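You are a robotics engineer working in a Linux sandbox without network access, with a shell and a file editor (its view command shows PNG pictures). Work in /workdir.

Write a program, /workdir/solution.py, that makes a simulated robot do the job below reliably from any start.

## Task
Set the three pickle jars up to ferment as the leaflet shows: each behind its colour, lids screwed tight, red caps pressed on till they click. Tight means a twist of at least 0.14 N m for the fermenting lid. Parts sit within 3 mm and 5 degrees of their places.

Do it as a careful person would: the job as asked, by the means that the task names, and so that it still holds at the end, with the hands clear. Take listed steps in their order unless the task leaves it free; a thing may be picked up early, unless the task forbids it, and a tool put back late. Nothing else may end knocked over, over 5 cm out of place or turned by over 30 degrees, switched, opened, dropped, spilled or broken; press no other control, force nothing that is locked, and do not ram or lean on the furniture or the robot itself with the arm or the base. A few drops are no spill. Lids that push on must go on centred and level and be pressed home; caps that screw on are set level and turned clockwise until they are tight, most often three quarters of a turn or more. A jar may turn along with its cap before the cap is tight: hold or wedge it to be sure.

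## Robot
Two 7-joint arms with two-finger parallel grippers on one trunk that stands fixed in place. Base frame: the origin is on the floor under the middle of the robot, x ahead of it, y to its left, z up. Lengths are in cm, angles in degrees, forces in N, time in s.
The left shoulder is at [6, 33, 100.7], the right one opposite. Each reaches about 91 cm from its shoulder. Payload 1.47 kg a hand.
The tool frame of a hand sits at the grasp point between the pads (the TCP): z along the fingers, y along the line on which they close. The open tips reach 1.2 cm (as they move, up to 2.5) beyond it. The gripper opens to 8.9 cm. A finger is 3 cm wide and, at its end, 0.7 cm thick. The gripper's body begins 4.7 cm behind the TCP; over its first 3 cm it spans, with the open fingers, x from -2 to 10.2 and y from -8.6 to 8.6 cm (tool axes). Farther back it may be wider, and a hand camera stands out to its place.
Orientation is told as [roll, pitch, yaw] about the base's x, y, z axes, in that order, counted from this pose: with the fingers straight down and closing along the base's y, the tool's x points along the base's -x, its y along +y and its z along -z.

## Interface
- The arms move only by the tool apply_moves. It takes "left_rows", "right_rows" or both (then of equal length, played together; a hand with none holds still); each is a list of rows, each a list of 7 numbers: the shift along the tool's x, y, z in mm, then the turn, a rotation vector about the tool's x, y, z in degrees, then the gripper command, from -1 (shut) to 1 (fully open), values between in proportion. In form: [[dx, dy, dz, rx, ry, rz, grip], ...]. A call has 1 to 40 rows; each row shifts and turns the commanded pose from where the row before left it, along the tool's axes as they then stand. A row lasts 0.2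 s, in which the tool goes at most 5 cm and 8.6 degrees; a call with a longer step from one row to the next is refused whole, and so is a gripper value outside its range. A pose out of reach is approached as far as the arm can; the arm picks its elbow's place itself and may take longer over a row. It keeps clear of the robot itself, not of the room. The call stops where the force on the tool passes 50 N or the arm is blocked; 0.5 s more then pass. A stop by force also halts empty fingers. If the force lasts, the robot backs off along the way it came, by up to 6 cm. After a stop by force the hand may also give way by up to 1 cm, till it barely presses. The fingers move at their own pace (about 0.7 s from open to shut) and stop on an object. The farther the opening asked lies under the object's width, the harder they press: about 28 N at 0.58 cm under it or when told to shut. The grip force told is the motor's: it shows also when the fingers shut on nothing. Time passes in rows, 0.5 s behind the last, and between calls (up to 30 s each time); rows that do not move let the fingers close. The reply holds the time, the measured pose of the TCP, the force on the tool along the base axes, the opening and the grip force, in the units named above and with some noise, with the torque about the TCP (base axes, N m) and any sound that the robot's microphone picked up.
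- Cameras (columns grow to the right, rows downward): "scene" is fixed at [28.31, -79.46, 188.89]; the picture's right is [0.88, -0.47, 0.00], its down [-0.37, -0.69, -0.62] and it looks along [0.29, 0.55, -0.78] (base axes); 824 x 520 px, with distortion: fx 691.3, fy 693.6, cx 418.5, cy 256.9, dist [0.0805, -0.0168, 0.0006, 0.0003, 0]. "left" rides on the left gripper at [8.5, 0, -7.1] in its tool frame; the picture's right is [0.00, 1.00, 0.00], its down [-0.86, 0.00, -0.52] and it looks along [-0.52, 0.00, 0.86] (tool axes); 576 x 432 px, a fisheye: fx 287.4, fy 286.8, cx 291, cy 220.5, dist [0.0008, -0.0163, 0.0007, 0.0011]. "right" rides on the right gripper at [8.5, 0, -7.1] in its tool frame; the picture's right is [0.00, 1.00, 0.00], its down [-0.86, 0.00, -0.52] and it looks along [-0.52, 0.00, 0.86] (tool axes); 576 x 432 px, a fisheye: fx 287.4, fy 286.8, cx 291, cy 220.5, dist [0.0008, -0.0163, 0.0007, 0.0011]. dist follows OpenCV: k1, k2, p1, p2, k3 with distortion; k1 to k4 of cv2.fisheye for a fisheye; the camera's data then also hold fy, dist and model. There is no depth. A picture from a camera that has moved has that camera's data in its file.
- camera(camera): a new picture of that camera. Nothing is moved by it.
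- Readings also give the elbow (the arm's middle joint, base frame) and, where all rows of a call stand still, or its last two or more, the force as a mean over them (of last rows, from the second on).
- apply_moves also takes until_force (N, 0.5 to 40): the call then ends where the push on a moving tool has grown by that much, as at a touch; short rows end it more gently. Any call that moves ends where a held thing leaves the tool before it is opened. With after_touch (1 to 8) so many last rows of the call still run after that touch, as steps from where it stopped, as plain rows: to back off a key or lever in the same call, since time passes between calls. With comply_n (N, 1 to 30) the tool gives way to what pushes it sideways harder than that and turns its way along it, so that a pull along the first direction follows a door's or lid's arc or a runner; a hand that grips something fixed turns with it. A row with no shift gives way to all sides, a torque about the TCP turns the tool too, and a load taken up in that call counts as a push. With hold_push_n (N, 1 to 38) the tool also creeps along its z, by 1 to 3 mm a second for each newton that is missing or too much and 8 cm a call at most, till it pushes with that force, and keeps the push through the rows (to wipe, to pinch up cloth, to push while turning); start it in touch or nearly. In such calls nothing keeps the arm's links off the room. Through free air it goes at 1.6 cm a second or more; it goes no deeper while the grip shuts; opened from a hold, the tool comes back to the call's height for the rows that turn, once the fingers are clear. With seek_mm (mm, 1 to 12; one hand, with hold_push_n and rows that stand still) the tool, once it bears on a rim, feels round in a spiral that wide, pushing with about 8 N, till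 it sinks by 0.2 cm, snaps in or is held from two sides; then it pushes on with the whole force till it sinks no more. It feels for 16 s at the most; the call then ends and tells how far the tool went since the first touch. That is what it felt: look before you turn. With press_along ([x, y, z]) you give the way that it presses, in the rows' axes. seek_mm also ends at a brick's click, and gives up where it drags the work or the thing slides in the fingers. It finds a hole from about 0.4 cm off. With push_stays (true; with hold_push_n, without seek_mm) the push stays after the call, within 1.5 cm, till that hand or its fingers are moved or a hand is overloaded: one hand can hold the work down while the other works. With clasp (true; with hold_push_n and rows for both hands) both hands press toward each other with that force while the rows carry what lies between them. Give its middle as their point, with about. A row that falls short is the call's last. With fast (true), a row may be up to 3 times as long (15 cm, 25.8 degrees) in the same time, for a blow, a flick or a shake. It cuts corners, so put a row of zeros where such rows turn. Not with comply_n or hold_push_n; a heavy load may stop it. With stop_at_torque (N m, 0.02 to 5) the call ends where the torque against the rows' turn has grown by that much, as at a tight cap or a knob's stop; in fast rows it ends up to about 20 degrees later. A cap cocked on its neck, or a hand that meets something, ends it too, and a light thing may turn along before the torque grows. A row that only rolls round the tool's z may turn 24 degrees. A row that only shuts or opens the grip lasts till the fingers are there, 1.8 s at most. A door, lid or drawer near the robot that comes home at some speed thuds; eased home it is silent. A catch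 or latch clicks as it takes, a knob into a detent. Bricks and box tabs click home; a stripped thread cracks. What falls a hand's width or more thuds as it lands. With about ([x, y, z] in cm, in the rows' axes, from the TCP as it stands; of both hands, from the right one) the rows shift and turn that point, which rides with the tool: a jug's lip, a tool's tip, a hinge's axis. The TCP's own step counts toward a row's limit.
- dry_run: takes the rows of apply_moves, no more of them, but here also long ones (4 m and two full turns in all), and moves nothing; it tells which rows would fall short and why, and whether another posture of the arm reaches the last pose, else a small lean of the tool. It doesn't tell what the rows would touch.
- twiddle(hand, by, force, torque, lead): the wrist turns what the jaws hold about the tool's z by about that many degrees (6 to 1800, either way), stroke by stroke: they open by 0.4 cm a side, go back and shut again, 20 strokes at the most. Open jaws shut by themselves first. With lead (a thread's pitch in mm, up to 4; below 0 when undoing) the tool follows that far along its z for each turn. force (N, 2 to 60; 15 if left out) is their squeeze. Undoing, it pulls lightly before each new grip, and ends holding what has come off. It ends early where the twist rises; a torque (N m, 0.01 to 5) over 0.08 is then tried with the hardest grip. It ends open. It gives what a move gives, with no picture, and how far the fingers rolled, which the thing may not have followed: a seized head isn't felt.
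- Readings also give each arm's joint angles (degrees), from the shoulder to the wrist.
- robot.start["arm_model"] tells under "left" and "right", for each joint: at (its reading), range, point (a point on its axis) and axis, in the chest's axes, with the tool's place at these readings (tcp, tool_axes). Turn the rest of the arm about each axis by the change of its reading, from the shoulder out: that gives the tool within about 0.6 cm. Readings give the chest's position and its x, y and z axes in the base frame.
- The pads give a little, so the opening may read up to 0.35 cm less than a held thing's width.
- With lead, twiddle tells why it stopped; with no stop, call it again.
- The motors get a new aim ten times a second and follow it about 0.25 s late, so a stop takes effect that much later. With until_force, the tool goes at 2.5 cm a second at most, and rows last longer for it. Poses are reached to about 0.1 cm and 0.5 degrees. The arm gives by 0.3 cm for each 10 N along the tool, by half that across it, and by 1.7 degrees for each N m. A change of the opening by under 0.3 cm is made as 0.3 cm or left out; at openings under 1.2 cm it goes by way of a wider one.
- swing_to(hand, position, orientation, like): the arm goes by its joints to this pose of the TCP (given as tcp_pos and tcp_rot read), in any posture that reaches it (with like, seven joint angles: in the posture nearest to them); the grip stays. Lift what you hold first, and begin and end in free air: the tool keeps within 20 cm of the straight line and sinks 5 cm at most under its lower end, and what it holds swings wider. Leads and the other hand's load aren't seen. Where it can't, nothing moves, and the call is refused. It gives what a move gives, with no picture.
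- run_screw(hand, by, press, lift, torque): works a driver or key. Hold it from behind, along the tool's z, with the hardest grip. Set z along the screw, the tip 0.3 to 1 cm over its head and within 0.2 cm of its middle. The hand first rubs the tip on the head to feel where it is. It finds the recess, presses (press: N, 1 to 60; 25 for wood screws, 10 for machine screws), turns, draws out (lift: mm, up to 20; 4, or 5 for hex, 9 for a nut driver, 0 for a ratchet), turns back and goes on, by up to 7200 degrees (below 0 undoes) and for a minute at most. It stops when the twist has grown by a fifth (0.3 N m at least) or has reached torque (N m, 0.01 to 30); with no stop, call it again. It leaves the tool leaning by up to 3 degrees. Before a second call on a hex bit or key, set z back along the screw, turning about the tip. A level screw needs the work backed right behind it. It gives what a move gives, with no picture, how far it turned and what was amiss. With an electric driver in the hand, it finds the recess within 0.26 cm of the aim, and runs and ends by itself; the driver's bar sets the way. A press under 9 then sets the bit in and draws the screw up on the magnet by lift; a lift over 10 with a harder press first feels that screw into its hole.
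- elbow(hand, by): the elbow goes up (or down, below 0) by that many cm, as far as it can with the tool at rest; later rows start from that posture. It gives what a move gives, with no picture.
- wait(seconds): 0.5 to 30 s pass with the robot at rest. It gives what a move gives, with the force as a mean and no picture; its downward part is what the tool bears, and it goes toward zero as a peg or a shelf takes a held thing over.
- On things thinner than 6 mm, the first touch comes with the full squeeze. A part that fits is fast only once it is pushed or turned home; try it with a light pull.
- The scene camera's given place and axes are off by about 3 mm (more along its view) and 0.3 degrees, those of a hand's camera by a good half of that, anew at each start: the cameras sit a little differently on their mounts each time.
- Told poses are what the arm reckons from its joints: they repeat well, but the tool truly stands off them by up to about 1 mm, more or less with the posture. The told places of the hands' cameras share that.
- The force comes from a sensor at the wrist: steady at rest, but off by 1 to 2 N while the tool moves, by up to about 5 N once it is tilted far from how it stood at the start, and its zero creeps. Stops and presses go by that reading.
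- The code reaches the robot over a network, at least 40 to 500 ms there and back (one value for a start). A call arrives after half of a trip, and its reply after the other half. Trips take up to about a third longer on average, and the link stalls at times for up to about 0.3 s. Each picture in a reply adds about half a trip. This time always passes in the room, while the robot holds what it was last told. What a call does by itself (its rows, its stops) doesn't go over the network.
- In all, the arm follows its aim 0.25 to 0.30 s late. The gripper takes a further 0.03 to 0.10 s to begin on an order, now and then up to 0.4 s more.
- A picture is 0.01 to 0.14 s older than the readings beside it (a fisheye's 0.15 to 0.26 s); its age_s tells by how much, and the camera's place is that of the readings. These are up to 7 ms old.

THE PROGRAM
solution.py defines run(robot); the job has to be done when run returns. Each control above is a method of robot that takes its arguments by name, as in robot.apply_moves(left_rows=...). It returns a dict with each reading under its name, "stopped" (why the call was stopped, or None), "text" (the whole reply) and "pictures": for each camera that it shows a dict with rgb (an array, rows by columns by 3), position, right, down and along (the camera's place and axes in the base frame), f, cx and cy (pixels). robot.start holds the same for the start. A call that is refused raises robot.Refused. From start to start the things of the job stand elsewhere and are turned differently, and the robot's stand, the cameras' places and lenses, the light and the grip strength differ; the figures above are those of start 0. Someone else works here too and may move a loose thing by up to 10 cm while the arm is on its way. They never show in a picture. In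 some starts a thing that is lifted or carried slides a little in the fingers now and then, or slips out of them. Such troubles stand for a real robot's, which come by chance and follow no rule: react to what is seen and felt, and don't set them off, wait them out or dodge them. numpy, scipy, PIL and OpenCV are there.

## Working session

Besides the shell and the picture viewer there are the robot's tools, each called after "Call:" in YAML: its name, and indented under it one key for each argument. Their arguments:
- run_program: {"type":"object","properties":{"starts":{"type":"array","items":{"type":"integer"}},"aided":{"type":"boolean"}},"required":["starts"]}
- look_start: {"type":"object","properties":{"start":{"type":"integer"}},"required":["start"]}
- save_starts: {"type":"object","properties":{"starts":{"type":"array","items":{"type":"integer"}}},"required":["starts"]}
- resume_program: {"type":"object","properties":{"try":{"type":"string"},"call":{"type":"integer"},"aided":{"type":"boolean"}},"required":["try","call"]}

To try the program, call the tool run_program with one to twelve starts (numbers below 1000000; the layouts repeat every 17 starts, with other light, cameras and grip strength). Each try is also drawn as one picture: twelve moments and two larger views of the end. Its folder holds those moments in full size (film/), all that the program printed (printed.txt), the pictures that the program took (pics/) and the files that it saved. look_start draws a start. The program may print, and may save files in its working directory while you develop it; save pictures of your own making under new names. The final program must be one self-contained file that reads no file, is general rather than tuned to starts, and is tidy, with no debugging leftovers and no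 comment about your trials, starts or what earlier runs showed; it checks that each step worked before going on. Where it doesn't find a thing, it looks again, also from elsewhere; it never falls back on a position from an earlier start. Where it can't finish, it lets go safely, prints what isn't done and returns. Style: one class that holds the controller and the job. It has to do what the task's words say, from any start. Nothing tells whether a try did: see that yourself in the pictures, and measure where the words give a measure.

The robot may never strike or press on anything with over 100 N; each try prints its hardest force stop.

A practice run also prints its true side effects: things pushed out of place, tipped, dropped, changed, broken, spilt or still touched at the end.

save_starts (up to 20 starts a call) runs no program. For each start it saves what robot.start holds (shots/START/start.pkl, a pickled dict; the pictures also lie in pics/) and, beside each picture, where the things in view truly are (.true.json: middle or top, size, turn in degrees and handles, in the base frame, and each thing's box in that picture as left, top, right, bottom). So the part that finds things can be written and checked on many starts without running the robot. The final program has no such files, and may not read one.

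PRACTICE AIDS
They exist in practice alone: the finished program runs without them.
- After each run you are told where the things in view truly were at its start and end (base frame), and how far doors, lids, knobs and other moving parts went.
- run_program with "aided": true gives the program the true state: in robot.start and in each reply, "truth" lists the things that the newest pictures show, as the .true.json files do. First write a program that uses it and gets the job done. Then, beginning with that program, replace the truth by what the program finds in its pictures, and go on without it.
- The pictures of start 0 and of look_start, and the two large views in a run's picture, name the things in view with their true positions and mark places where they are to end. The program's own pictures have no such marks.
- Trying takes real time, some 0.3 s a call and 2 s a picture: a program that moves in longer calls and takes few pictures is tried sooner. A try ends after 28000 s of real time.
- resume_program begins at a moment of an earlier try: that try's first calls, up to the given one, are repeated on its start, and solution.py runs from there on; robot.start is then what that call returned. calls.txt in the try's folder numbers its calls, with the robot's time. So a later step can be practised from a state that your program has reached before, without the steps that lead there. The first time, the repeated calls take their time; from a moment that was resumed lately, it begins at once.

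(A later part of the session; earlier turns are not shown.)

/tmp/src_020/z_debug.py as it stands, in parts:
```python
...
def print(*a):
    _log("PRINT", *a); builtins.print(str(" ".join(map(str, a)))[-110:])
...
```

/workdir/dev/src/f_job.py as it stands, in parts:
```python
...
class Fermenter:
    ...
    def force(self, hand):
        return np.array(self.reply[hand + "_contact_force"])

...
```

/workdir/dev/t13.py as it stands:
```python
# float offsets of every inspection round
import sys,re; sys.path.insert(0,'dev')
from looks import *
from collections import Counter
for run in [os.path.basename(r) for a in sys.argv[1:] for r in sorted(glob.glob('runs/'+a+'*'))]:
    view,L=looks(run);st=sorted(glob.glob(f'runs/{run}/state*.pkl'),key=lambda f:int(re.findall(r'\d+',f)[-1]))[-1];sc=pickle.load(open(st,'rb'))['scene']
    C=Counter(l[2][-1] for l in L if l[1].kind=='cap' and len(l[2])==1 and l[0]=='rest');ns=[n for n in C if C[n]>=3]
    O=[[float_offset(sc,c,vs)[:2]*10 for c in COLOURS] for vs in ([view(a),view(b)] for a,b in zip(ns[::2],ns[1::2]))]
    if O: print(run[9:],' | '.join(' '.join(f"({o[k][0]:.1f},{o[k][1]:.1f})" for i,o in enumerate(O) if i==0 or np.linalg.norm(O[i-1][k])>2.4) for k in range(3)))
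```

Call:
run_program:
  starts: [240,241,242,243,244,245,246,247,253,255,256,273]

```text
start 240: the program ran to its end; ended at 1145 s after 539 calls; force stops 0; side effects: none; picture: runs/030_start240/film.png
truly, at the start (base frame, cm): jar stand middle [69.9, 16.2, 75.7], turned -72.0 degrees; red cabbage jar middle [76.4, 36.5, 80.0], turned -87.0 degrees; airlock middle [85.8, 4.5, 78.7], turned 34.0 degrees; airlock float middle [62.7, -27.2, 76.8], turned -167.0 degrees; carrot jar middle [75.5, 54.8, 80.0], turned -87.0 degrees; airlock middle [54.4, -27.4, 78.7], turned -132.0 degrees; airlock float middle [66.6, -15.5, 76.8], turned -84.0 degrees; gherkin jar middle [77.1, 46.4, 80.0], turned -20.0 degrees; airlock middle [71.8, -26.7, 76.7], turned 63.0 degrees; airlock float middle [55.6, 7.4, 75.8], turned -15.0 degrees; fermenting lid middle [63.5, 54.3, 76.3], turned -87.0 degrees; dust cap middle [58.2, -5.3, 75.7], turned 13.0 degrees; fermenting lid middle [64.0, 45.1, 76.3], turned -87.0 degrees; dust cap middle [58.7, -11.9, 75.7], turned -71.0 degrees; fermenting lid middle [64.4, 35.9, 76.3], turned -87.0 degrees; dust cap middle [60.1, -19.2, 75.7], turned 112.0 degrees
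truly, at the end (base frame, cm): jar stand middle [70.0, 16.2, 75.7], turned -73.0 degrees; red cabbage jar middle [68.6, 24.4, 80.0], turned -75.0 degrees; airlock middle [68.6, 24.4, 89.2], turned 29.0 degrees; airlock float middle [71.0, 16.6, 90.8], turned -137.0 degrees; carrot jar middle [71.1, 16.5, 80.0], turned -75.0 degrees; airlock middle [73.6, 8.7, 89.2], turned -102.0 degrees; airlock float middle [73.6, 8.8, 90.8], turned -52.0 degrees; gherkin jar middle [73.6, 8.7, 80.0], turned -75.0 degrees; airlock middle [71.1, 16.5, 89.2], turned 121.0 degrees; airlock float middle [68.6, 24.5, 90.8], turned 2.0 degrees; fermenting lid middle [71.1, 16.5, 85.0], turned -136.0 degrees; dust cap middle [68.6, 24.4, 93.5], turned 27.0 degrees; fermenting lid middle [68.6, 24.4, 85.0], turned -168.0 degrees; dust cap middle [71.1, 16.5, 93.5], turned -25.0 degrees; fermenting lid middle [73.6, 8.7, 85.0], turned -119.0 degrees; dust cap middle [73.6, 8.7, 93.5], turned 137.0 degrees
All three jars are set up.

start 241: the program ran to its end; ended at 1646 s after 722 calls; force stops 0; side effects: none; picture: runs/030_start241/film.png
truly, at the start (base frame, cm): jar stand middle [68.3, 5.8, 75.7], turned -93.0 degrees; red cabbage jar middle [75.1, 26.1, 80.0], turned 164.0 degrees; airlock middle [58.0, -5.9, 78.7], turned -123.0 degrees; airlock float middle [51.1, -2.2, 75.8], turned 172.0 degrees; carrot jar middle [72.0, 45.1, 80.0], turned -84.0 degrees; airlock middle [69.1, -27.5, 76.7], turned 73.0 degrees; airlock float middle [68.5, -22.0, 76.8], turned -90.0 degrees; gherkin jar middle [73.0, 36.0, 80.0], turned -84.0 degrees; airlock middle [81.7, -5.0, 78.7], turned 117.0 degrees; airlock float middle [76.0, -34.5, 76.8], turned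 81.0 degrees; fermenting lid middle [60.1, 43.9, 76.3], turned -84.0 degrees; dust cap middle [61.0, -14.5, 75.7], turned -90.0 degrees; fermenting lid middle [61.0, 34.8, 76.3], turned -84.0 degrees; dust cap middle [61.3, -23.3, 75.7], turned -104.0 degrees; fermenting lid middle [62.0, 25.6, 76.3], turned -84.0 degrees; dust cap middle [62.3, -38.7, 74.7], turned -29.0 degrees
truly, at the end (base frame, cm): jar stand middle [68.4, 5.8, 75.7], turned -93.0 degrees; red cabbage jar middle [70.0, 13.9, 80.0], turned -95.0 degrees; airlock middle [69.9, 13.9, 89.2], turned -107.0 degrees; airlock float middle [70.1, 13.9, 90.8], turned -162.0 degrees; carrot jar middle [69.6, 5.7, 80.0], turned -94.0 degrees; airlock middle [69.5, 5.7, 89.2], turned 92.0 degrees; airlock float middle [69.2, -2.6, 90.8], turned -81.0 degrees; gherkin jar middle [69.2, -2.5, 80.0], turned -96.0 degrees; airlock middle [69.1, -2.5, 89.2], turned 88.0 degrees; airlock float middle [69.4, 5.4, 90.8], turned 49.0 degrees; fermenting lid middle [69.2, -2.5, 85.0], turned -162.0 degrees; dust cap middle [69.9, 13.9, 93.5], turned -57.0 degrees; fermenting lid middle [69.5, 5.7, 85.0], turned 170.0 degrees; dust cap middle [69.1, -2.5, 93.5], turned -88.0 degrees; fermenting lid middle [70.0, 13.9, 85.0], turned -146.0 degrees; dust cap middle [69.5, 5.7, 93.5], turned 78.0 degrees
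l changed by as much as was asked; the commanded pose now lies on the row's line, as far along as the tool got
l changed by as much as was asked; the commanded pose now lies on the row's line, as far along as the tool got
Trouble: the jar did not come up
All three jars are set up.

start 242: the program ran to its end; ended at 1197 s after 503 calls; force stops 0; side effects: none; picture: runs/030_start242/film.png
truly, at the start (base frame, cm): jar stand middle [68.5, -3.0, 75.7], turned -90.0 degrees; red cabbage jar middle [76.9, 18.2, 80.0], turned -81.0 degrees; airlock middle [79.5, -1.5, 78.7], turned 12.0 degrees; airlock float middle [62.4, -36.7, 76.8], turned -95.0 degrees; carrot jar middle [73.4, 34.7, 80.0], turned 99.0 degrees; airlock middle [55.1, -33.1, 78.7], turned 60.0 degrees; airlock float middle [68.7, -30.8, 76.8], turned -88.0 degrees; gherkin jar middle [75.4, 27.3, 80.0], turned -81.0 degrees; airlock middle [85.9, -29.6, 78.7], turned -164.0 degrees; airlock float middle [52.8, -39.6, 75.8], turned 137.0 degrees; fermenting lid middle [62.1, 34.5, 76.3], turned -81.0 degrees; dust cap middle [60.9, -23.6, 75.7], turned -88.0 degrees; fermenting lid middle [61.6, 27.1, 76.3], turned 101.0 degrees; dust cap middle [62.3, -30.7, 75.7], turned -13.0 degrees; fermenting lid middle [65.0, 16.3, 76.3], turned -81.0 degrees; dust cap middle [60.3, -42.5, 75.7], turned -118.0 degrees
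truly, at the end (base frame, cm): jar stand middle [68.5, -3.0, 75.7], turned -90.0 degrees; red cabbage jar middle [69.7, 5.2, 80.0], turned -93.0 degrees; airlock middle [69.7, -11.1, 89.2], turned -4.0 degrees; airlock float middle [69.7, -3.0, 90.8], turned -68.0 degrees; carrot jar middle [69.7, -3.0, 80.0], turned -93.0 degrees; airlock middle [69.7, -2.9, 89.2], turned 90.0 degrees; airlock float middle [69.7, 5.3, 90.8], turned -56.0 degrees; gherkin jar middle [69.7, -11.2, 80.0], turned -93.0 degrees; airlock middle [69.8, 5.3, 89.2], turned 166.0 degrees; airlock float middle [69.7, -11.1, 90.8], turned 167.0 degrees; fermenting lid middle [69.7, -3.0, 85.0], turned -165.0 degrees; dust cap middle [69.7, -2.9, 93.5], turned -105.0 degrees; fermenting lid middle [69.7, -11.2, 85.0], turned 54.0 degrees; dust cap middle [69.8, 5.3, 93.5], turned 18.0 degrees; fermenting lid middle [69.7, 5.2, 85.0], turned -129.0 degrees; dust cap middle [69.7, -11.1, 93.5], turned -88.0 degrees
All three jars are set up.

start 243: the program ran to its end; ended at 2402 s after 984 calls; force stops 0; side effects: none; picture: runs/030_start243/film.png
truly, at the start (base frame, cm): jar stand middle [71.9, 6.7, 75.7], turned -88.0 degrees; red cabbage jar middle [72.8, 26.8, 80.0], turned -92.0 degrees; airlock middle [55.3, 2.7, 78.7], turned -76.0 degrees; airlock float middle [53.3, -12.9, 75.8], turned -96.0 degrees; carrot jar middle [71.6, 47.0, 80.0], turned 136.0 degrees; airlock middle [61.9, -40.7, 78.7], turned 56.0 degrees; airlock float middle [70.6, -25.1, 76.8], turned -87.0 degrees; gherkin jar middle [73.4, 35.0, 80.0], turned 105.0 degrees; airlock middle [79.3, -39.7, 78.7], turned -1.0 degrees; airlock float middle [55.3, -3.3, 75.8], turned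 -90.0 degrees; fermenting lid middle [61.4, 45.7, 76.3], turned -92.0 degrees; dust cap middle [62.7, -18.0, 75.7], turned -87.0 degrees; fermenting lid middle [61.1, 36.5, 76.3], turned -92.0 degrees; dust cap middle [63.1, -25.5, 75.7], turned -87.0 degrees; fermenting lid middle [61.9, 25.7, 76.3], turned 167.0 degrees; dust cap middle [63.5, -33.0, 75.7], turned -87.0 degrees
truly, at the end (base frame, cm): jar stand middle [71.9, 6.7, 75.7], turned -88.0 degrees; red cabbage jar middle [72.9, 14.8, 80.0], turned -88.0 degrees; airlock middle [55.3, 2.7, 78.7], turned -76.0 degrees; airlock float middle [53.3, -12.9, 75.8], turned -96.0 degrees; carrot jar middle [73.2, 6.7, 80.0], turned -88.0 degrees; airlock middle [61.9, -40.7, 78.7], turned 56.0 degrees; airlock float middle [70.6, -25.1, 76.8], turned -87.0 degrees; gherkin jar middle [61.0, 19.9, 77.3], turned -116.0 degrees; airlock middle [79.3, -39.7, 78.7], turned -1.0 degrees; airlock float middle [55.3, -3.3, 75.8], turned -90.0 degrees; fermenting lid middle [61.5, 45.7, 76.3], turned -92.0 degrees; dust cap middle [62.7, -18.0, 75.7], turned -87.0 degrees; fermenting lid middle [61.1, 36.5, 76.3], turned -92.0 degrees; dust cap middle [63.1, -25.5, 75.7], turned -87.0 degrees; fermenting lid middle [57.9, 31.6, 76.3], turned 154.0 degrees; dust cap middle [63.5, -33.0, 75.7], turned -87.0 degrees
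l changed by as much as was asked; the commanded pose now lies on the row's line, as far along as the tool got
Trouble: the jar has slipped
Trouble: a jar is not to be seen
Trouble: a jar is not to be seen
Trouble: the jar is not where it was
Trouble: a jar is not to be seen
Trouble: a jar is not to be seen
Trouble: the jar is not where it was
Trouble: a jar is not to be seen
Trouble: a jar is not to be seen
float at green not in place, cap at purple not in place, cap at orange not in place, cap at green not in place

start 244: the program ran to its end; ended at 1474 s after 655 calls; force stops 0; side effects: none; picture: runs/030_start244/film.png
truly, at the start (base frame, cm): jar stand middle [68.0, 16.2, 75.7], turned -92.0 degrees; red cabbage jar middle [75.2, 35.9, 80.0], turned -88.0 degrees; airlock middle [85.9, -7.8, 75.7], turned -62.0 degrees; airlock float middle [60.6, -29.4, 75.8], turned 75.0 degrees; carrot jar middle [74.7, 54.2, 80.0], turned -88.0 degrees; airlock middle [51.9, -9.3, 78.7], turned 76.0 degrees; airlock float middle [68.5, -12.0, 76.8], turned -90.0 degrees; gherkin jar middle [74.9, 45.1, 80.0], turned -88.0 degrees; airlock middle [55.2, 2.1, 78.7], turned -67.0 degrees; airlock float middle [84.0, -25.2, 75.8], turned -157.0 degrees; fermenting lid middle [62.7, 53.9, 76.3], turned -88.0 degrees; dust cap middle [61.0, -4.5, 75.7], turned -90.0 degrees; fermenting lid middle [62.9, 44.7, 76.3], turned -88.0 degrees; dust cap middle [61.0, -12.0, 75.7], turned -90.0 degrees; fermenting lid middle [63.2, 35.5, 76.3], turned -88.0 degrees; dust cap middle [62.1, -18.2, 75.7], turned -36.0 degrees
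truly, at the end (base frame, cm): jar stand middle [68.0, 16.2, 75.7], turned -93.0 degrees; red cabbage jar middle [69.6, 24.3, 80.0], turned -95.0 degrees; airlock middle [68.8, 7.9, 89.2], turned -134.0 degrees; airlock float middle [68.8, 7.8, 90.8], turned 98.0 degrees; carrot jar middle [69.2, 16.2, 80.0], turned -95.0 degrees; airlock middle [69.5, 24.3, 89.2], turned 105.0 degrees; airlock float middle [69.5, 24.3, 90.8], turned -75.0 degrees; gherkin jar middle [68.8, 7.9, 80.0], turned -95.0 degrees; airlock middle [69.2, 16.2, 89.2], turned -51.0 degrees; airlock float middle [69.4, 16.1, 90.8], turned -117.0 degrees; fermenting lid middle [69.6, 24.3, 85.0], turned 162.0 degrees; dust cap middle [69.2, 16.2, 93.5], turned -60.0 degrees; fermenting lid middle [69.2, 16.2, 85.0], turned 164.0 degrees; dust cap middle [69.5, 24.3, 93.5], turned -45.0 degrees; fermenting lid middle [68.8, 7.9, 85.0], turned 149.0 degrees; dust cap middle [68.8, 7.9, 93.5], turned -7.0 degrees
l changed by as much as was asked; the commanded pose now lies on the row's line, as far along as the tool got
l changed by as much as was asked; the commanded pose now lies on the row's line, as far along as the tool got
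All three jars are set up.

start 245: the program ran to its end; ended at 1145 s after 512 calls; force stops 0; side effects: none; picture: runs/030_start245/film.png
truly, at the start (base frame, cm): jar stand middle [66.9, 12.7, 75.7], turned -92.0 degrees; red cabbage jar middle [71.9, 33.8, 80.0], turned 176.0 degrees; airlock middle [55.1, 6.9, 78.7], turned -65.0 degrees; airlock float middle [67.6, -32.2, 75.8], turned 83.0 degrees; carrot jar middle [73.8, 50.8, 80.0], turned -90.0 degrees; airlock middle [69.6, -4.8, 76.7], turned 79.0 degrees; airlock float middle [68.5, -17.0, 76.8], turned -90.0 degrees; gherkin jar middle [73.8, 41.6, 80.0], turned -90.0 degrees; airlock middle [71.3, -11.4, 76.7], turned -39.0 degrees; airlock float middle [54.6, -21.7, 75.8], turned -79.0 degrees; fermenting lid middle [60.8, 52.6, 76.3], turned -65.0 degrees; dust cap middle [61.0, -9.5, 75.7], turned -90.0 degrees; fermenting lid middle [63.7, 43.3, 76.3], turned -116.0 degrees; dust cap middle [61.0, -17.0, 75.7], turned -90.0 degrees; fermenting lid middle [61.7, 32.4, 76.3], turned -90.0 degrees; dust cap middle [62.7, -23.9, 75.7], turned -90.0 degrees
truly, at the end (base frame, cm): jar stand middle [66.9, 12.7, 75.7], turned -92.0 degrees; red cabbage jar middle [68.4, 20.9, 80.0], turned -94.0 degrees; airlock middle [68.4, 20.9, 89.2], turned -50.0 degrees; airlock float middle [67.7, 4.4, 90.8], turned 110.0 degrees; carrot jar middle [68.1, 12.7, 80.0], turned -95.0 degrees; airlock middle [68.1, 12.7, 89.2], turned 121.0 degrees; airlock float middle [68.1, 12.7, 90.8], turned -59.0 degrees; gherkin jar middle [67.8, 4.5, 80.0], turned -94.0 degrees; airlock middle [67.8, 4.5, 89.2], turned 116.0 degrees; airlock float middle [68.4, 21.0, 90.8], turned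 -46.0 degrees; fermenting lid middle [68.1, 12.7, 85.0], turned -142.0 degrees; dust cap middle [68.4, 20.9, 93.5], turned -60.0 degrees; fermenting lid middle [68.4, 20.9, 85.0], turned 166.0 degrees; dust cap middle [68.1, 12.7, 93.5], turned -57.0 degrees; fermenting lid middle [67.8, 4.5, 85.0], turned -152.0 degrees; dust cap middle [67.8, 4.5, 93.5], turned -75.0 degrees
All three jars are set up.

start 246: the program ran to its end; ended at 1326 s after 589 calls; force stops 0; side effects: none; picture: runs/030_start246/film.png
truly, at the start (base frame, cm): jar stand middle [69.3, 11.5, 75.7], turned -85.0 degrees; red cabbage jar middle [73.7, 30.4, 80.0], turned -149.0 degrees; airlock middle [55.1, 8.0, 78.7], turned 145.0 degrees; airlock float middle [54.4, -4.0, 75.8], turned 134.0 degrees; carrot jar middle [73.9, 50.7, 80.0], turned -94.0 degrees; airlock middle [87.6, -24.1, 75.7], turned 118.0 degrees; airlock float middle [68.5, -17.0, 76.8], turned -90.0 degrees; gherkin jar middle [75.0, 42.6, 80.0], turned 113.0 degrees; airlock middle [55.3, -9.2, 78.7], turned 67.0 degrees; airlock float middle [84.6, -8.1, 75.8], turned -54.0 degrees; fermenting lid middle [61.9, 51.5, 76.3], turned -94.0 degrees; dust cap middle [61.0, -9.5, 75.7], turned -90.0 degrees; fermenting lid middle [61.3, 42.3, 76.3], turned -94.0 degrees; dust cap middle [61.0, -17.0, 75.7], turned -90.0 degrees; fermenting lid middle [60.7, 33.1, 76.3], turned -94.0 degrees; dust cap middle [61.9, -33.1, 74.7], turned 149.0 degrees
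truly, at the end (base frame, cm): jar stand middle [69.2, 11.5, 75.7], turned -85.0 degrees; red cabbage jar middle [69.7, 19.8, 80.0], turned -86.0 degrees; airlock middle [70.4, 11.7, 89.2], turned 161.0 degrees; airlock float middle [69.5, 19.9, 90.8], turned 143.0 degrees; carrot jar middle [70.4, 11.7, 80.0], turned -87.0 degrees; airlock middle [71.2, 3.5, 89.2], turned 178.0 degrees; airlock float middle [71.2, 3.5, 90.8], turned -78.0 degrees; gherkin jar middle [71.2, 3.4, 80.0], turned -86.0 degrees; airlock middle [69.7, 19.8, 89.2], turned 98.0 degrees; airlock float middle [70.4, 11.7, 90.8], turned -45.0 degrees; fermenting lid middle [70.4, 11.7, 85.0], turned -156.0 degrees; dust cap middle [69.7, 19.8, 93.5], turned -58.0 degrees; fermenting lid middle [69.7, 19.8, 85.0], turned -170.0 degrees; dust cap middle [70.4, 11.7, 93.5], turned -58.0 degrees; fermenting lid middle [71.2, 3.4, 85.0], turned -122.0 degrees; dust cap middle [71.2, 3.5, 93.5], turned -88.0 degrees
Trouble: the airlock is not where it was
All three jars are set up.

start 247: the program ran to its end; ended at 1396 s after 629 calls; force stops 0; side effects: none; picture: runs/030_start247/film.png
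truly, at the start (base frame, cm): jar stand middle [66.8, 7.6, 75.7], turned -90.0 degrees; red cabbage jar middle [76.2, 26.5, 80.0], turned 42.0 degrees; airlock middle [66.5, -37.5, 78.7], turned 30.0 degrees; airlock float middle [52.4, 5.4, 75.8], turned -147.0 degrees; carrot jar middle [73.7, 45.8, 80.0], turned -85.0 degrees; airlock middle [83.4, -34.2, 78.7], turned 16.0 degrees; airlock float middle [68.0, -23.3, 76.8], turned -92.0 degrees; gherkin jar middle [74.5, 36.6, 80.0], turned -85.0 degrees; airlock middle [81.3, -10.2, 78.7], turned 76.0 degrees; airlock float middle [81.9, -27.9, 75.0], turned -90.0 degrees; fermenting lid middle [61.7, 44.8, 76.3], turned -85.0 degrees; dust cap middle [60.7, -15.6, 75.7], turned -92.0 degrees; fermenting lid middle [62.5, 35.6, 76.3], turned -85.0 degrees; dust cap middle [61.6, -21.8, 75.7], turned 85.0 degrees; fermenting lid middle [63.3, 26.5, 76.3], turned -85.0 degrees; dust cap middle [59.2, -35.7, 75.7], turned 112.0 degrees
truly, at the end (base frame, cm): jar stand middle [66.8, 7.7, 75.7], turned -90.0 degrees; red cabbage jar middle [68.0, 15.9, 80.0], turned -92.0 degrees; airlock middle [68.0, 7.7, 89.2], turned 61.0 degrees; airlock float middle [67.9, 15.9, 90.8], turned -130.0 degrees; carrot jar middle [68.0, 7.7, 80.0], turned -92.0 degrees; airlock middle [68.0, 15.8, 89.2], turned 61.0 degrees; airlock float middle [68.2, -0.7, 90.8], turned -79.0 degrees; gherkin jar middle [68.0, -0.5, 80.0], turned -92.0 degrees; airlock middle [68.0, -0.6, 89.2], turned 93.0 degrees; airlock float middle [68.0, 7.7, 90.8], turned -132.0 degrees; fermenting lid middle [68.0, 7.7, 85.0], turned -152.0 degrees; dust cap middle [68.0, 7.7, 93.5], turned -28.0 degrees; fermenting lid middle [68.0, 15.9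, 85.0], turned -118.0 degrees; dust cap middle [68.0, 15.8, 93.5], turned 116.0 degrees; fermenting lid middle [68.0, -0.5, 85.0], turned -103.0 degrees; dust cap middle [68.0, -0.6, 93.5], turned 143.0 degrees
Trouble: the lid is not where it was
All three jars are set up.

start 253: the program ran to its end; ended at 1349 s after 592 calls; force stops 0; side effects: none; picture: runs/030_start253/film.png
truly, at the start (base frame, cm): jar stand middle [67.8, 6.2, 75.7], turned -90.0 degrees; red cabbage jar middle [71.9, 26.5, 80.0], turned 108.0 degrees; airlock middle [79.6, -9.0, 78.7], turned 177.0 degrees; airlock float middle [54.0, -31.2, 75.8], turned 43.0 degrees; carrot jar middle [78.9, 43.7, 80.0], turned -69.0 degrees; airlock middle [57.1, -7.9, 78.7], turned -115.0 degrees; airlock float middle [69.3, -22.9, 76.8], turned -90.0 degrees; gherkin jar middle [75.5, 35.4, 80.0], turned -102.0 degrees; airlock middle [72.1, -14.4, 76.7], turned -162.0 degrees; airlock float middle [84.7, -6.3, 75.8], turned 25.0 degrees; fermenting lid middle [65.6, 46.9, 76.3], turned -102.0 degrees; dust cap middle [63.4, -13.9, 75.7], turned -85.0 degrees; fermenting lid middle [63.8, 37.8, 76.3], turned -102.0 degrees; dust cap middle [63.4, -23.1, 75.7], turned -97.0 degrees; fermenting lid middle [61.9, 28.8, 76.3], turned -102.0 degrees; dust cap middle [64.2, -36.7, 75.5], turned -40.0 degrees
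truly, at the end (base frame, cm): jar stand middle [67.8, 6.2, 75.7], turned -90.0 degrees; red cabbage jar middle [69.1, 14.4, 80.0], turned -92.0 degrees; airlock middle [69.0, 6.2, 89.2], turned 164.0 degrees; airlock float middle [69.3, 14.1, 90.8], turned 93.0 degrees; carrot jar middle [69.0, 6.2, 80.0], turned -92.0 degrees; airlock middle [69.1, 14.4, 89.2], turned -86.0 degrees; airlock float middle [69.0, -2.0, 90.8], turned -81.0 degrees; gherkin jar middle [69.0, -2.0, 80.0], turned -92.0 degrees; airlock middle [69.0, -2.0, 89.2], turned 122.0 degrees; airlock float middle [68.8, 6.3, 90.8], turned 17.0 degrees; fermenting lid middle [69.0, -2.0, 85.0], turned -178.0 degrees; dust cap middle [69.1, 14.4, 93.5], turned -50.0 degrees; fermenting lid middle [69.0, 6.2, 85.0], turned 167.0 degrees; dust cap middle [69.0, -2.0, 93.5], turned -82.0 degrees; fermenting lid middle [69.1, 14.4, 85.0], turned -178.0 degrees; dust cap middle [69.0, 6.2, 93.5], turned 78.0 degrees
All three jars are set up.

start 255: the program ran to its end; ended at 1132 s after 545 calls; force stops 0; side effects: none; picture: runs/030_start255/film.png
truly, at the start (base frame, cm): jar stand middle [70.0, 0.9, 75.7], turned -93.0 degrees; red cabbage jar middle [75.6, 21.5, 80.0], turned -89.0 degrees; airlock middle [56.6, -18.3, 78.7], turned -41.0 degrees; airlock float middle [79.6, 4.5, 75.8], turned -83.0 degrees; carrot jar middle [75.4, 39.9, 80.0], turned -89.0 degrees; airlock middle [84.2, -26.4, 78.7], turned 172.0 degrees; airlock float middle [70.1, -27.6, 76.8], turned -94.0 degrees; gherkin jar middle [75.5, 30.7, 80.0], turned -89.0 degrees; airlock middle [83.0, -36.7, 78.7], turned -30.0 degrees; airlock float middle [68.2, -42.4, 75.0], turned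 -178.0 degrees; fermenting lid middle [63.4, 39.8, 76.3], turned -89.0 degrees; dust cap middle [63.1, -19.6, 75.7], turned -94.0 degrees; fermenting lid middle [63.5, 30.6, 76.3], turned -89.0 degrees; dust cap middle [62.6, -27.1, 75.7], turned -94.0 degrees; fermenting lid middle [62.3, 19.7, 76.3], turned -163.0 degrees; dust cap middle [61.8, -39.4, 75.7], turned -78.0 degrees
truly, at the end (base frame, cm): jar stand middle [70.0, 0.9, 75.7], turned -94.0 degrees; red cabbage jar middle [71.7, 9.0, 80.0], turned -96.0 degrees; airlock middle [70.7, -7.4, 89.2], turned -26.0 degrees; airlock float middle [71.7, 8.8, 90.8], turned -123.0 degrees; carrot jar middle [71.2, 0.8, 80.0], turned -96.0 degrees; airlock middle [71.7, 9.0, 89.2], turned -142.0 degrees; airlock float middle [71.2, 0.8, 90.8], turned -66.0 degrees; gherkin jar middle [70.7, -7.4, 80.0], turned -95.0 degrees; airlock middle [71.2, 0.8, 89.2], turned -33.0 degrees; airlock float middle [70.6, -7.4, 90.8], turned -149.0 degrees; fermenting lid middle [70.7, -7.4, 85.0], turned -121.0 degrees; dust cap middle [71.7, 9.0, 93.5], turned -64.0 degrees; fermenting lid middle [71.2, 0.8, 85.0], turned -119.0 degrees; dust cap middle [71.2, 0.8, 93.5], turned -35.0 degrees; fermenting lid middle [71.7, 9.0, 85.0], turned -165.0 degrees; dust cap middle [70.7, -7.4, 93.5], turned -63.0 degrees
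All three jars are set up.

start 256: the program ran to its end; ended at 1320 s after 539 calls; force stops 0; side effects: none; picture: runs/030_start256/film.png
truly, at the start (base frame, cm): jar stand middle [69.3, 17.7, 75.7], turned -89.0 degrees; red cabbage jar middle [72.5, 36.3, 80.0], turned -91.0 degrees; airlock middle [70.6, -13.9, 76.7], turned 95.0 degrees; airlock float middle [72.8, -27.2, 75.1], turned 170.0 degrees; carrot jar middle [72.7, 54.7, 80.0], turned -91.0 degrees; airlock middle [57.2, -8.8, 78.7], turned 79.0 degrees; airlock float middle [68.0, -10.2, 76.8], turned -100.0 degrees; gherkin jar middle [72.6, 45.5, 80.0], turned -91.0 degrees; airlock middle [86.5, -21.2, 75.7], turned 55.0 degrees; airlock float middle [53.1, -17.3, 75.8], turned -91.0 degrees; fermenting lid middle [60.7, 54.8, 76.3], turned -91.0 degrees; dust cap middle [64.3, -1.5, 75.7], turned -96.0 degrees; fermenting lid middle [60.6, 45.6, 76.3], turned -91.0 degrees; dust cap middle [64.3, -9.1, 75.7], turned -40.0 degrees; fermenting lid middle [60.5, 36.4, 76.3], turned -91.0 degrees; dust cap middle [63.9, -23.7, 75.7], turned 106.0 degrees
truly, at the end (base frame, cm): jar stand middle [69.3, 17.7, 75.7], turned -89.0 degrees; red cabbage jar middle [70.3, 25.9, 80.0], turned -91.0 degrees; airlock middle [70.6, 9.5, 89.2], turned -157.0 degrees; airlock float middle [70.5, 9.6, 90.8], turned 14.0 degrees; carrot jar middle [70.5, 17.7, 80.0], turned -91.0 degrees; airlock middle [70.3, 25.9, 89.2], turned 124.0 degrees; airlock float middle [70.5, 17.8, 90.8], turned -136.0 degrees; gherkin jar middle [70.6, 9.5, 80.0], turned -92.0 degrees; airlock middle [70.5, 17.7, 89.2], turned 91.0 degrees; airlock float middle [70.3, 25.9, 90.8], turned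 -46.0 degrees; fermenting lid middle [70.6, 9.5, 85.0], turned -168.0 degrees; dust cap middle [70.3, 25.9, 93.5], turned -36.0 degrees; fermenting lid middle [70.3, 25.9, 85.0], turned 177.0 degrees; dust cap middle [70.5, 17.7, 93.5], turned -21.0 degrees; fermenting lid middle [70.5, 17.7, 85.0], turned 177.0 degrees; dust cap middle [70.6, 9.5, 93.5], turned 135.0 degrees
All three jars are set up.

start 273: the program ran to its end; ended at 1112 s after 529 calls; force stops 0; side effects: none; picture: runs/030_start273/film.png
truly, at the start (base frame, cm): jar stand middle [69.3, 17.7, 75.7], turned -89.0 degrees; red cabbage jar middle [72.5, 36.3, 80.0], turned -91.0 degrees; airlock middle [70.6, -13.9, 76.7], turned 95.0 degrees; airlock float middle [72.8, -27.2, 75.1], turned 170.0 degrees; carrot jar middle [72.7, 54.7, 80.0], turned -91.0 degrees; airlock middle [57.2, -8.8, 78.7], turned 79.0 degrees; airlock float middle [68.0, -10.2, 76.8], turned -100.0 degrees; gherkin jar middle [72.6, 45.5, 80.0], turned -91.0 degrees; airlock middle [86.5, -21.2, 75.7], turned 55.0 degrees; airlock float middle [53.1, -17.3, 75.8], turned -91.0 degrees; fermenting lid middle [60.7, 54.8, 76.3], turned -91.0 degrees; dust cap middle [64.3, -1.5, 75.7], turned -96.0 degrees; fermenting lid middle [60.6, 45.6, 76.3], turned -91.0 degrees; dust cap middle [64.3, -9.1, 75.7], turned -40.0 degrees; fermenting lid middle [60.5, 36.4, 76.3], turned -91.0 degrees; dust cap middle [63.9, -23.7, 75.7], turned 106.0 degrees
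truly, at the end (base frame, cm): jar stand middle [69.2, 17.7, 75.7], turned -89.0 degrees; red cabbage jar middle [70.3, 26.0, 80.0], turned -91.0 degrees; airlock middle [70.6, 9.5, 89.2], turned -157.0 degrees; airlock float middle [70.6, 9.7, 90.8], turned 17.0 degrees; carrot jar middle [70.4, 17.7, 80.0], turned -92.0 degrees; airlock middle [70.3, 26.0, 89.2], turned 125.0 degrees; airlock float middle [70.2, 17.8, 90.8], turned -127.0 degrees; gherkin jar middle [70.6, 9.5, 80.0], turned -91.0 degrees; airlock middle [70.4, 17.8, 89.2], turned 90.0 degrees; airlock float middle [70.1, 26.0, 90.8], turned -45.0 degrees; fermenting lid middle [70.4, 17.7, 85.0], turned -169.0 degrees; dust cap middle [70.4, 17.8, 93.5], turned -51.0 degrees; fermenting lid middle [70.3, 26.0, 85.0], turned 162.0 degrees; dust cap middle [70.3, 26.0, 93.5], turned -10.0 degrees; fermenting lid middle [70.6, 9.5, 85.0], turned -153.0 degrees; dust cap middle [70.6, 9.5, 93.5], turned 133.0 degrees
All three jars are set up.
```

```bash
cd /workdir && export OMP_NUM_THREADS=1 && cat > dev/q.sh <<'E'
#!/bin/bash
# q.sh run before after: lines round every PRINT (first M)
grep -m${M:-3} -B$2 -A$3 PRINT /workdir/runs/$1/log.txt | grep -v '^    ' | sed 's/, / /g; s/  */ /g; s/ q \[[^]]*\]//; s/\[ /[/g; s/\b0\././g; s/hand out of reach approached as far as the//; s/(.* hand): the force.*/F/' | cut -c1-${W:-150}
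E
chmod +x dev/q.sh; python3 dev/t13.py 030 | cut -c1-200; echo 241; dev/q.sh 030_start241 6 3; echo 244; M=2 dev/q.sh 030_start244 6 3; echo 243; M=2 dev/q.sh 030_start243 9 5
```

```text
240 (-1.1,1.0) | (-1.7,0.8) | (0.5,0.8)
241 (0.7,-0.4) | (-0.9,-2.4) (-0.8,-2.4) | (0.4,-1.1)
242 (-1.0,-0.1) | (-0.3,0.2) | (-0.5,0.4)
244 (-0.5,-0.1) | (2.1,-0.2) | (-0.3,-1.5)
245 (0.6,0.5) | (0.5,0.1) | (-0.8,-0.3)
246 (-1.8,1.9) (-1.4,1.2) | (-0.1,0.1) | (0.1,-0.2)
247 (-1.0,0.4) | (0.3,-0.1) | (1.7,-2.1) (1.8,-2.2) (1.9,-2.2) (1.6,-2.0)
253 (-1.5,2.0) (-1.6,1.9) (-1.8,2.0) (0.9,-2.2) | (-2.9,0.9) (-2.8,0.8) (-2.2,0.8) | (0.4,-0.8)
255 (-0.2,-1.7) | (0.0,0.0) | (-1.8,-1.8) (-1.0,-0.7)
256 (-0.4,-0.5) | (-0.3,0.5) | (-1.3,1.0)
273 (-1.2,-0.2) | (-2.3,0.7) | (-0.2,1.9)
241
 .57 t143 ap l15 until=6 [71.98 45.11 82.69] [.5 8.0 96.1] F [.1 .6 .0] T [-.1 .02 .0] w 6.68 
 fit_resting #58 orangejar [72.05 45.14 80.03] sc .72 tilt .0 moved [-.02 -. . ]
 .59 t145 ap l1 [72. 45.11 82.73] [.4 8.0 96.1] F [-.2 .2 .5] T [-.03 .01 .0] w 5.8 
 .60 t147 ap l4 [71.96 45.14 83.56] [.3 7.9 96.0] F [-.2 .4 -3.9] T [-.07 -.02 .02] w 5.8 
LINE_UP orange
 .61 t150 ap l40 until=3.0 [68.91 44.74 84.71] [.3 7.9 96.0] F [-.9 .0 1.0] T [-.1 .05 .0] w 5.96 in row 5 F
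PRINT Trouble: the left hand was stopped on its way: stopped in row 5 F
 .62 t152 ap l6 [68.94 44.72 86.06] [.3 7.9 96.0] F [.0 .5 -4.1] T [-.07 .0 .0] w 5.44 
 fit_held #63 orangejar [68.89 44.71 81.13] sc .73 tilt .7 slid [-.29 .05 2.21] -.2
SET_DOWN [58. 16. 73.95]
 .64 t155 ap l40 until=3.0 [68.12 43.67 86.88] [.3 7.6 99.6] F [-1.5 .7 .3] T [-.09 .05 .01] w 4.83 in row 4 F
PRINT Trouble: the left hand was stopped on its way: stopped in row 4 F
 .65 t157 ap l6 [68.1 43.68 88.28] [.2 7.6 99.5] F [.0 .3 -.2] T [-.05 .0 .01] w 4.81 
 .66 t158 ap l1 [68.1 43.68 88.28] [.2 7.6 99.5] F [-.1 .5 -.3] T [-.08 -.02 .01] w 6.72 
 .67 t160 ap l5 [68.12 43.69 91.96] [.3 7.6 99.5] F [.1 .3 -.4] T [-.06 .02 .0] w 6.72 
--
 .148 t350 ap l1 [67.92 43.76 88.91] [.1 15.9 99.6] F [-.2 .7 .0] T [-.08 -.02 .01] w 6.68 
 fit_resting #149 orangejar [68.02 43.77 80.01] sc .73 tilt .0 moved [.05 .02 -. ]
 .150 t354 ap l15 until=6 [67.99 43.86 82.74] [.1 15.9 100.1] F [-.1 .4 .1] T [-.05 .02 .0] w 6.68 
 fit_resting #151 orangejar [68. 43.75 80.02] sc .69 tilt .0 moved [-.02 -.02 .01]
 .152 t356 ap l1 [67.98 43.85 82.77] [.1 15.9 100.1] F [-.5 .1 .7] T [.02 .03 .01] w 5.8 
 .153 t357 ap l4 [67.98 43.82 83.76] [.1 16.0 100.0] F [.4 -.8 -.7] T [-.07 -.15 -.04] w 5.8 
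PRINT Trouble: the jar did not come up
 .154 t359 ap l6 [67.98 43.85 85.07] [.1 15.9 100.1] F [-.1 .6 -3.5] T [-.08 .01 .0] w 5.8 
 fit_held #155 orangejar [68. 43.73 81.25] sc .63 tilt .1 slid [-.28 -. 1.03] -.0
SET_DOWN [58. 16. 73.95]
244
 .33 t86 ap l15 until=6 [74.89 45.03 82.66] [-.1 8.2 -178.4] F [-.3 .2 .1] T [-.03 -.05 .0] w 6.67 
 fit_resting #34 greenjar [74.94 45.08 80. ] sc .66 tilt .0 moved [.01 -.01 -.01]
 .35 t87 ap l1 [74.89 45.04 82.68] [-.1 8.2 -178.4] F [.5 .4 .1] T [.02 .0 -.01] w 5.81 
 .36 t89 ap l4 [74.91 45.11 83.51] [-.1 8.1 -178.4] F [-.4 .3 -3.9] T [-.06 -.08 -.01] w 5.81 
LINE_UP green
 .37 t91 ap l40 until=3.0 [74.14 45.14 83.9 ] [-.1 8.2 -178.4] F [.1 .6 -.2] T [-.09 .0 .0] w 5.83 in row 3 F
PRINT Trouble: the left hand was stopped on its way: stopped in row 3 F
 .38 t93 ap l6 [74.07 45.05 85.25] [-.1 8.1 -178.4] F [-.3 .1 -3.8] T [-.02 -.06 .0] w 5.81 
 fit_held #39 greenjar [74.1 45.06 81.39] sc .60 tilt .1 slid [-.17 . 1.17] .0
SET_DOWN [72. 44. 75.02]
--
 .134 t324 ap l2 [74.52 54.14 82.5 ] [-.4 15.7 -88.9] F [-.5 .3 -.8] T [-.02 -.07 -.02] w 6.67 
 .135 t325 ap l2 [74.66 54.22 82.51] [-.4 15.7 -88.9] F [-.4 1.0 -.4] T [-.12 -.05 -.01] w 6.67 
 .136 t326 ap l1 [74.66 54.22 82.54] [-.4 15.7 -89.0] F [.0 1.0 -.6] T [-.01 -.04 -.04] w 5.81 
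 .137 t327 ap l4 [74.7 54.21 83.4 ] [-.4 15.7 -89.0] F [-.8 .7 -4.3] T [-.08 -.11 -.04] w 5.81 
LINE_UP orange
 .138 t330 ap l40 until=3.0 [73.83 52.55 83.93] [-.3 15.7 -88.9] F [-1.3 1.0 -.5] T [-.09 -.09 -.04] w 5.91 in row 5 F
PRINT Trouble: the left hand was stopped on its way: stopped in row 5 F
 .139 t332 ap l6 [73.85 52.55 85.32] [.1 15.7 -88.3] F [-.4 .2 -4.1] T [-.02 -.06 -.03] w 5.83 
 fit_held #140 orangejar [73.85 52.66 81.42] sc .64 tilt .3 slid [-.35 . 1.26] -.0
SET_DOWN [70. 40. 75.03]
243
 .135 t344 ap l1 [57.98 17.8 87.93] [-.1 31.8 -135.1] F [.7 -2.0 -1.4] T [.34 -.01 .12] w 6.75 
 fit_resting #136 greenjar [57.96 17.82 78.98] sc .75 tilt .0 moved [-.09 -.06 . ]
 .137 t348 ap l15 until=6 [57.79 17.77 81.83] [-.1 31.8 -135.2] F [.7 -2.0 -1.3] T [.32 -.01 .12] w 6.75 
 fit_resting #138 greenjar [57.98 17.87 78.99] sc .63 tilt .0 moved [.02 .04 .01]
 .139 t349 ap l2 [57.91 17.74 81.86] [-.1 31.8 -135.1] F [.9 -2.1 -1.3] T [.34 .02 .15] w 6.75 
 .140 t350 ap l1 [57.92 17.75 81.88] [-.1 31.8 -134.9] F [1.7 -2.8 -1.4] T [.35 .02 .15] w 5.79 
 .141 t352 ap l4 [57.83 17.71 82.69] [-.1 31.8 -134.9] F [1.0 -2.0 -5.0] T [.33 .03 .13] w 5.79 
LINE_UP green
 .142 t355 ap l35 until=3.0 [58.58 16.26 83.28] [-4.3 27.4 -149.8] F [.1 -1.0 -1.2] T [.39 .04 .13] w 5.95 in row 6 F
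PRINT Trouble: the left hand was stopped on its way: stopped in row 6 F
 .143 t356 ap l6 [58.59 16.23 84.74] [-4.2 27.4 -149.8] F [.6 -1.9 -4.8] T [.32 -.02 .1] w 5.84 
 fit_held #144 greenjar [58.4 16.13 80.42] sc .56 tilt 1.0 slid [-.36 .61 1.42] 5.6
SET_DOWN [60. 12. 73.98]
 .145 t364 ap l30 until=3.0 [60.13 11.68 87.26] [-4.3 26.5 105.1] F [-.6 -.3 -2.8] T [.08 -.05 .04] w 5.84 
PRINT Trouble: the jar has slipped
 .146 t366 ap l6 [60.16 11.67 88.79] [-4.3 26.5 105.1] F [-.6 -.3 -2.8] T [.08 -.06 .05] w 5.84 
 .147 t367 ap l1 [60.16 11.68 88.8 ] [-4.3 26.5 105.1] F [-.6 -.1 .7] T [.07 -.04 .04] w 6.69 
 .148 t369 ap l6 [60.19 11.63 93.51] [-4.3 26.5 105.1] F [-.6 -.2 .6] T [.07 -.05 .04] w 6.69 
 .149 t374 ap l24 [60.97 55.97 104.04] [-.1 10.1 -157.7] F [-.3 -1.2 -.4] T [.19 -.06 .01] w 6.69 
 .150 t376 sw l0 [60.99 55.97 104. ] [.0 10.0 -158.1] F [-.1 -.9 -.5] T [.15 -.04 .01] w 6.69 
```

```bash
cd /workdir && ls runs/030_start253 | grep -v '^state' | head -20; ls runs/030_start253/film | head -30; ls dev; cat runs/030_start253/printed.txt
```

```text
calls.txt
film
film.png
log.txt
looks.pkl
pics
printed.txt
scene.pkl
solution.py
00_0s.png
01_42s.png
02_103s.png
03_169s.png
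04_249s.png
05_347s.png
06_432s.png
07_601s.png
08_829s.png
09_1022s.png
10_1199s.png
11_1349s.png
a.png
b.png
base.py
build.py
c.png
cache_air.py
cache_held.py
cache_label.py
calib.py
cam.py
exp.py
floats.py
forces.py
heldpics.py
joints.py
layouts.txt
lib.py
line.py
log.sh
looks.py
lowers.py
m0.png
m1.png
m2.png
m3.png
mont.py
pics.py
q.sh
qs.py
scene12.pkl
scene13.pkl
slides.py
slips.py
solution_028.py
src
stackpics.py
sub.py
t1.py
t10.py
t11.py
t12.py
t13.py
t14.py
t15.py
t16.py
t17.py
t18.py
t19.py
t2.py
t20.py
t21.py
t22.py
t3.py
t4.py
t5.py
t6.py
t7.py
t8.py
t9.py
truth_list.py
watch.sh
why.sh
x1.py
All three jars are set up.
```

```bash
cd /workdir && export OMP_NUM_THREADS=1; cat dev/floats.py | head -20; python3 dev/t13.py 028 030 > /tmp/off.txt; python3 - <<'E'
import re,numpy as np
# float minus airlock, mm, from the run replies: purple, orange, green
T={228:[(0,0),(0,-3),(1,1)],229:[(1,-1),(0,-1),(-1,-1)],230:[(0,0),(1,0),(1,-1)],231:[(-1,-1),(-1,0),(0,-1)],232:[(0,1),(0,-1),(0,0)],233:[(1,0),(-3,0),(1,-2)],234:[(0,0),(-1,0),(1,1)],235:[(0,0),(-2,0),(0,-2)],236:[(0,0),(2,-2),(0,-2)],237:[(1,-2),(-1,0),(0,0)],238:[(-1,0),(-1,-2),(0,-1)],239:[(1,1),(0,1),(-1,0)],
240:[(0,1),(-1,1),(0,1)],241:[(2,0),(-1,-3),(1,-1)],242:[(-1,0),(0,-1),(0,0)],244:[(0,0),(2,-1),(0,-1)],245:[(0,1),(0,0),(-1,-1)],246:[(-2,1),(0,0),(0,0)],247:[(-1,1),(0,0),(2,-1)],253:[(2,-3),(-2,1),(0,0)],255:[(0,-2),(0,0),(-1,0)],256:[(0,0),(0,1),(-1,1)],273:[(-2,0),(-2,0),(0,2)]}
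M=[];U=[]
for l in open('/tmp/off.txt'):
    s=int(l[:3]);M+=[eval(re.findall(r'\(.*?\)',c)[-1]) for c in l.split('|')];U+=T[s]
M,U=np.array(M),np.array(U,float)
for k in (0,1):
    c=np.polyfit(M[:,k],U[:,k],1);print(c,np.std(U[:,k]-np.polyval(c,M[:,k])))
E
```

```text
import sys; sys.path.insert(0,'dev')
from looks import *
for run in [os.path.basename(r) for a in sys.argv[1:] for r in sorted(glob.glob('runs/'+a+'*'))]:
    if not os.path.exists(f'runs/{run}/looks.pkl'): continue
    view,L=looks(run);H={};seen=set()
    for tag,part,ns,start,T in L:
        if ns[-1] in seen: continue
        seen.add(ns[-1]);A=[t for t in T if t['name']=='airlock' and t['centre'][2]>88]
        for t in T:
            if t['name']=='airlock float' and t['centre'][2]>88 and A:
                a=min(A,key=lambda a:np.linalg.norm(np.subtract(a['centre'],t['centre'])));d=np.subtract(t['centre'],a['centre'])[:2]
                if np.linalg.norm(d)<1:
                    k=min(list(H)+[a['centre'][1]+.0],key=lambda y:abs(y-a['centre'][1])>2);s=f"{'H' if t['centre'][2]>92 else ''}({d[0]*10:.0f},{d[1]*10:.0f})t{t['tilt']}"
                    if not H.setdefault(k,[]) or not H[k][-1].endswith(':'+s): H[k].append(f'{ns[-1]}:{s}')
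    for k,h in H.items(): print(run,*h)
[1.00671141 0.18607139] 0.4768543275960027
[ 1.03775444 -0.04265323] 0.4517939120718391
```

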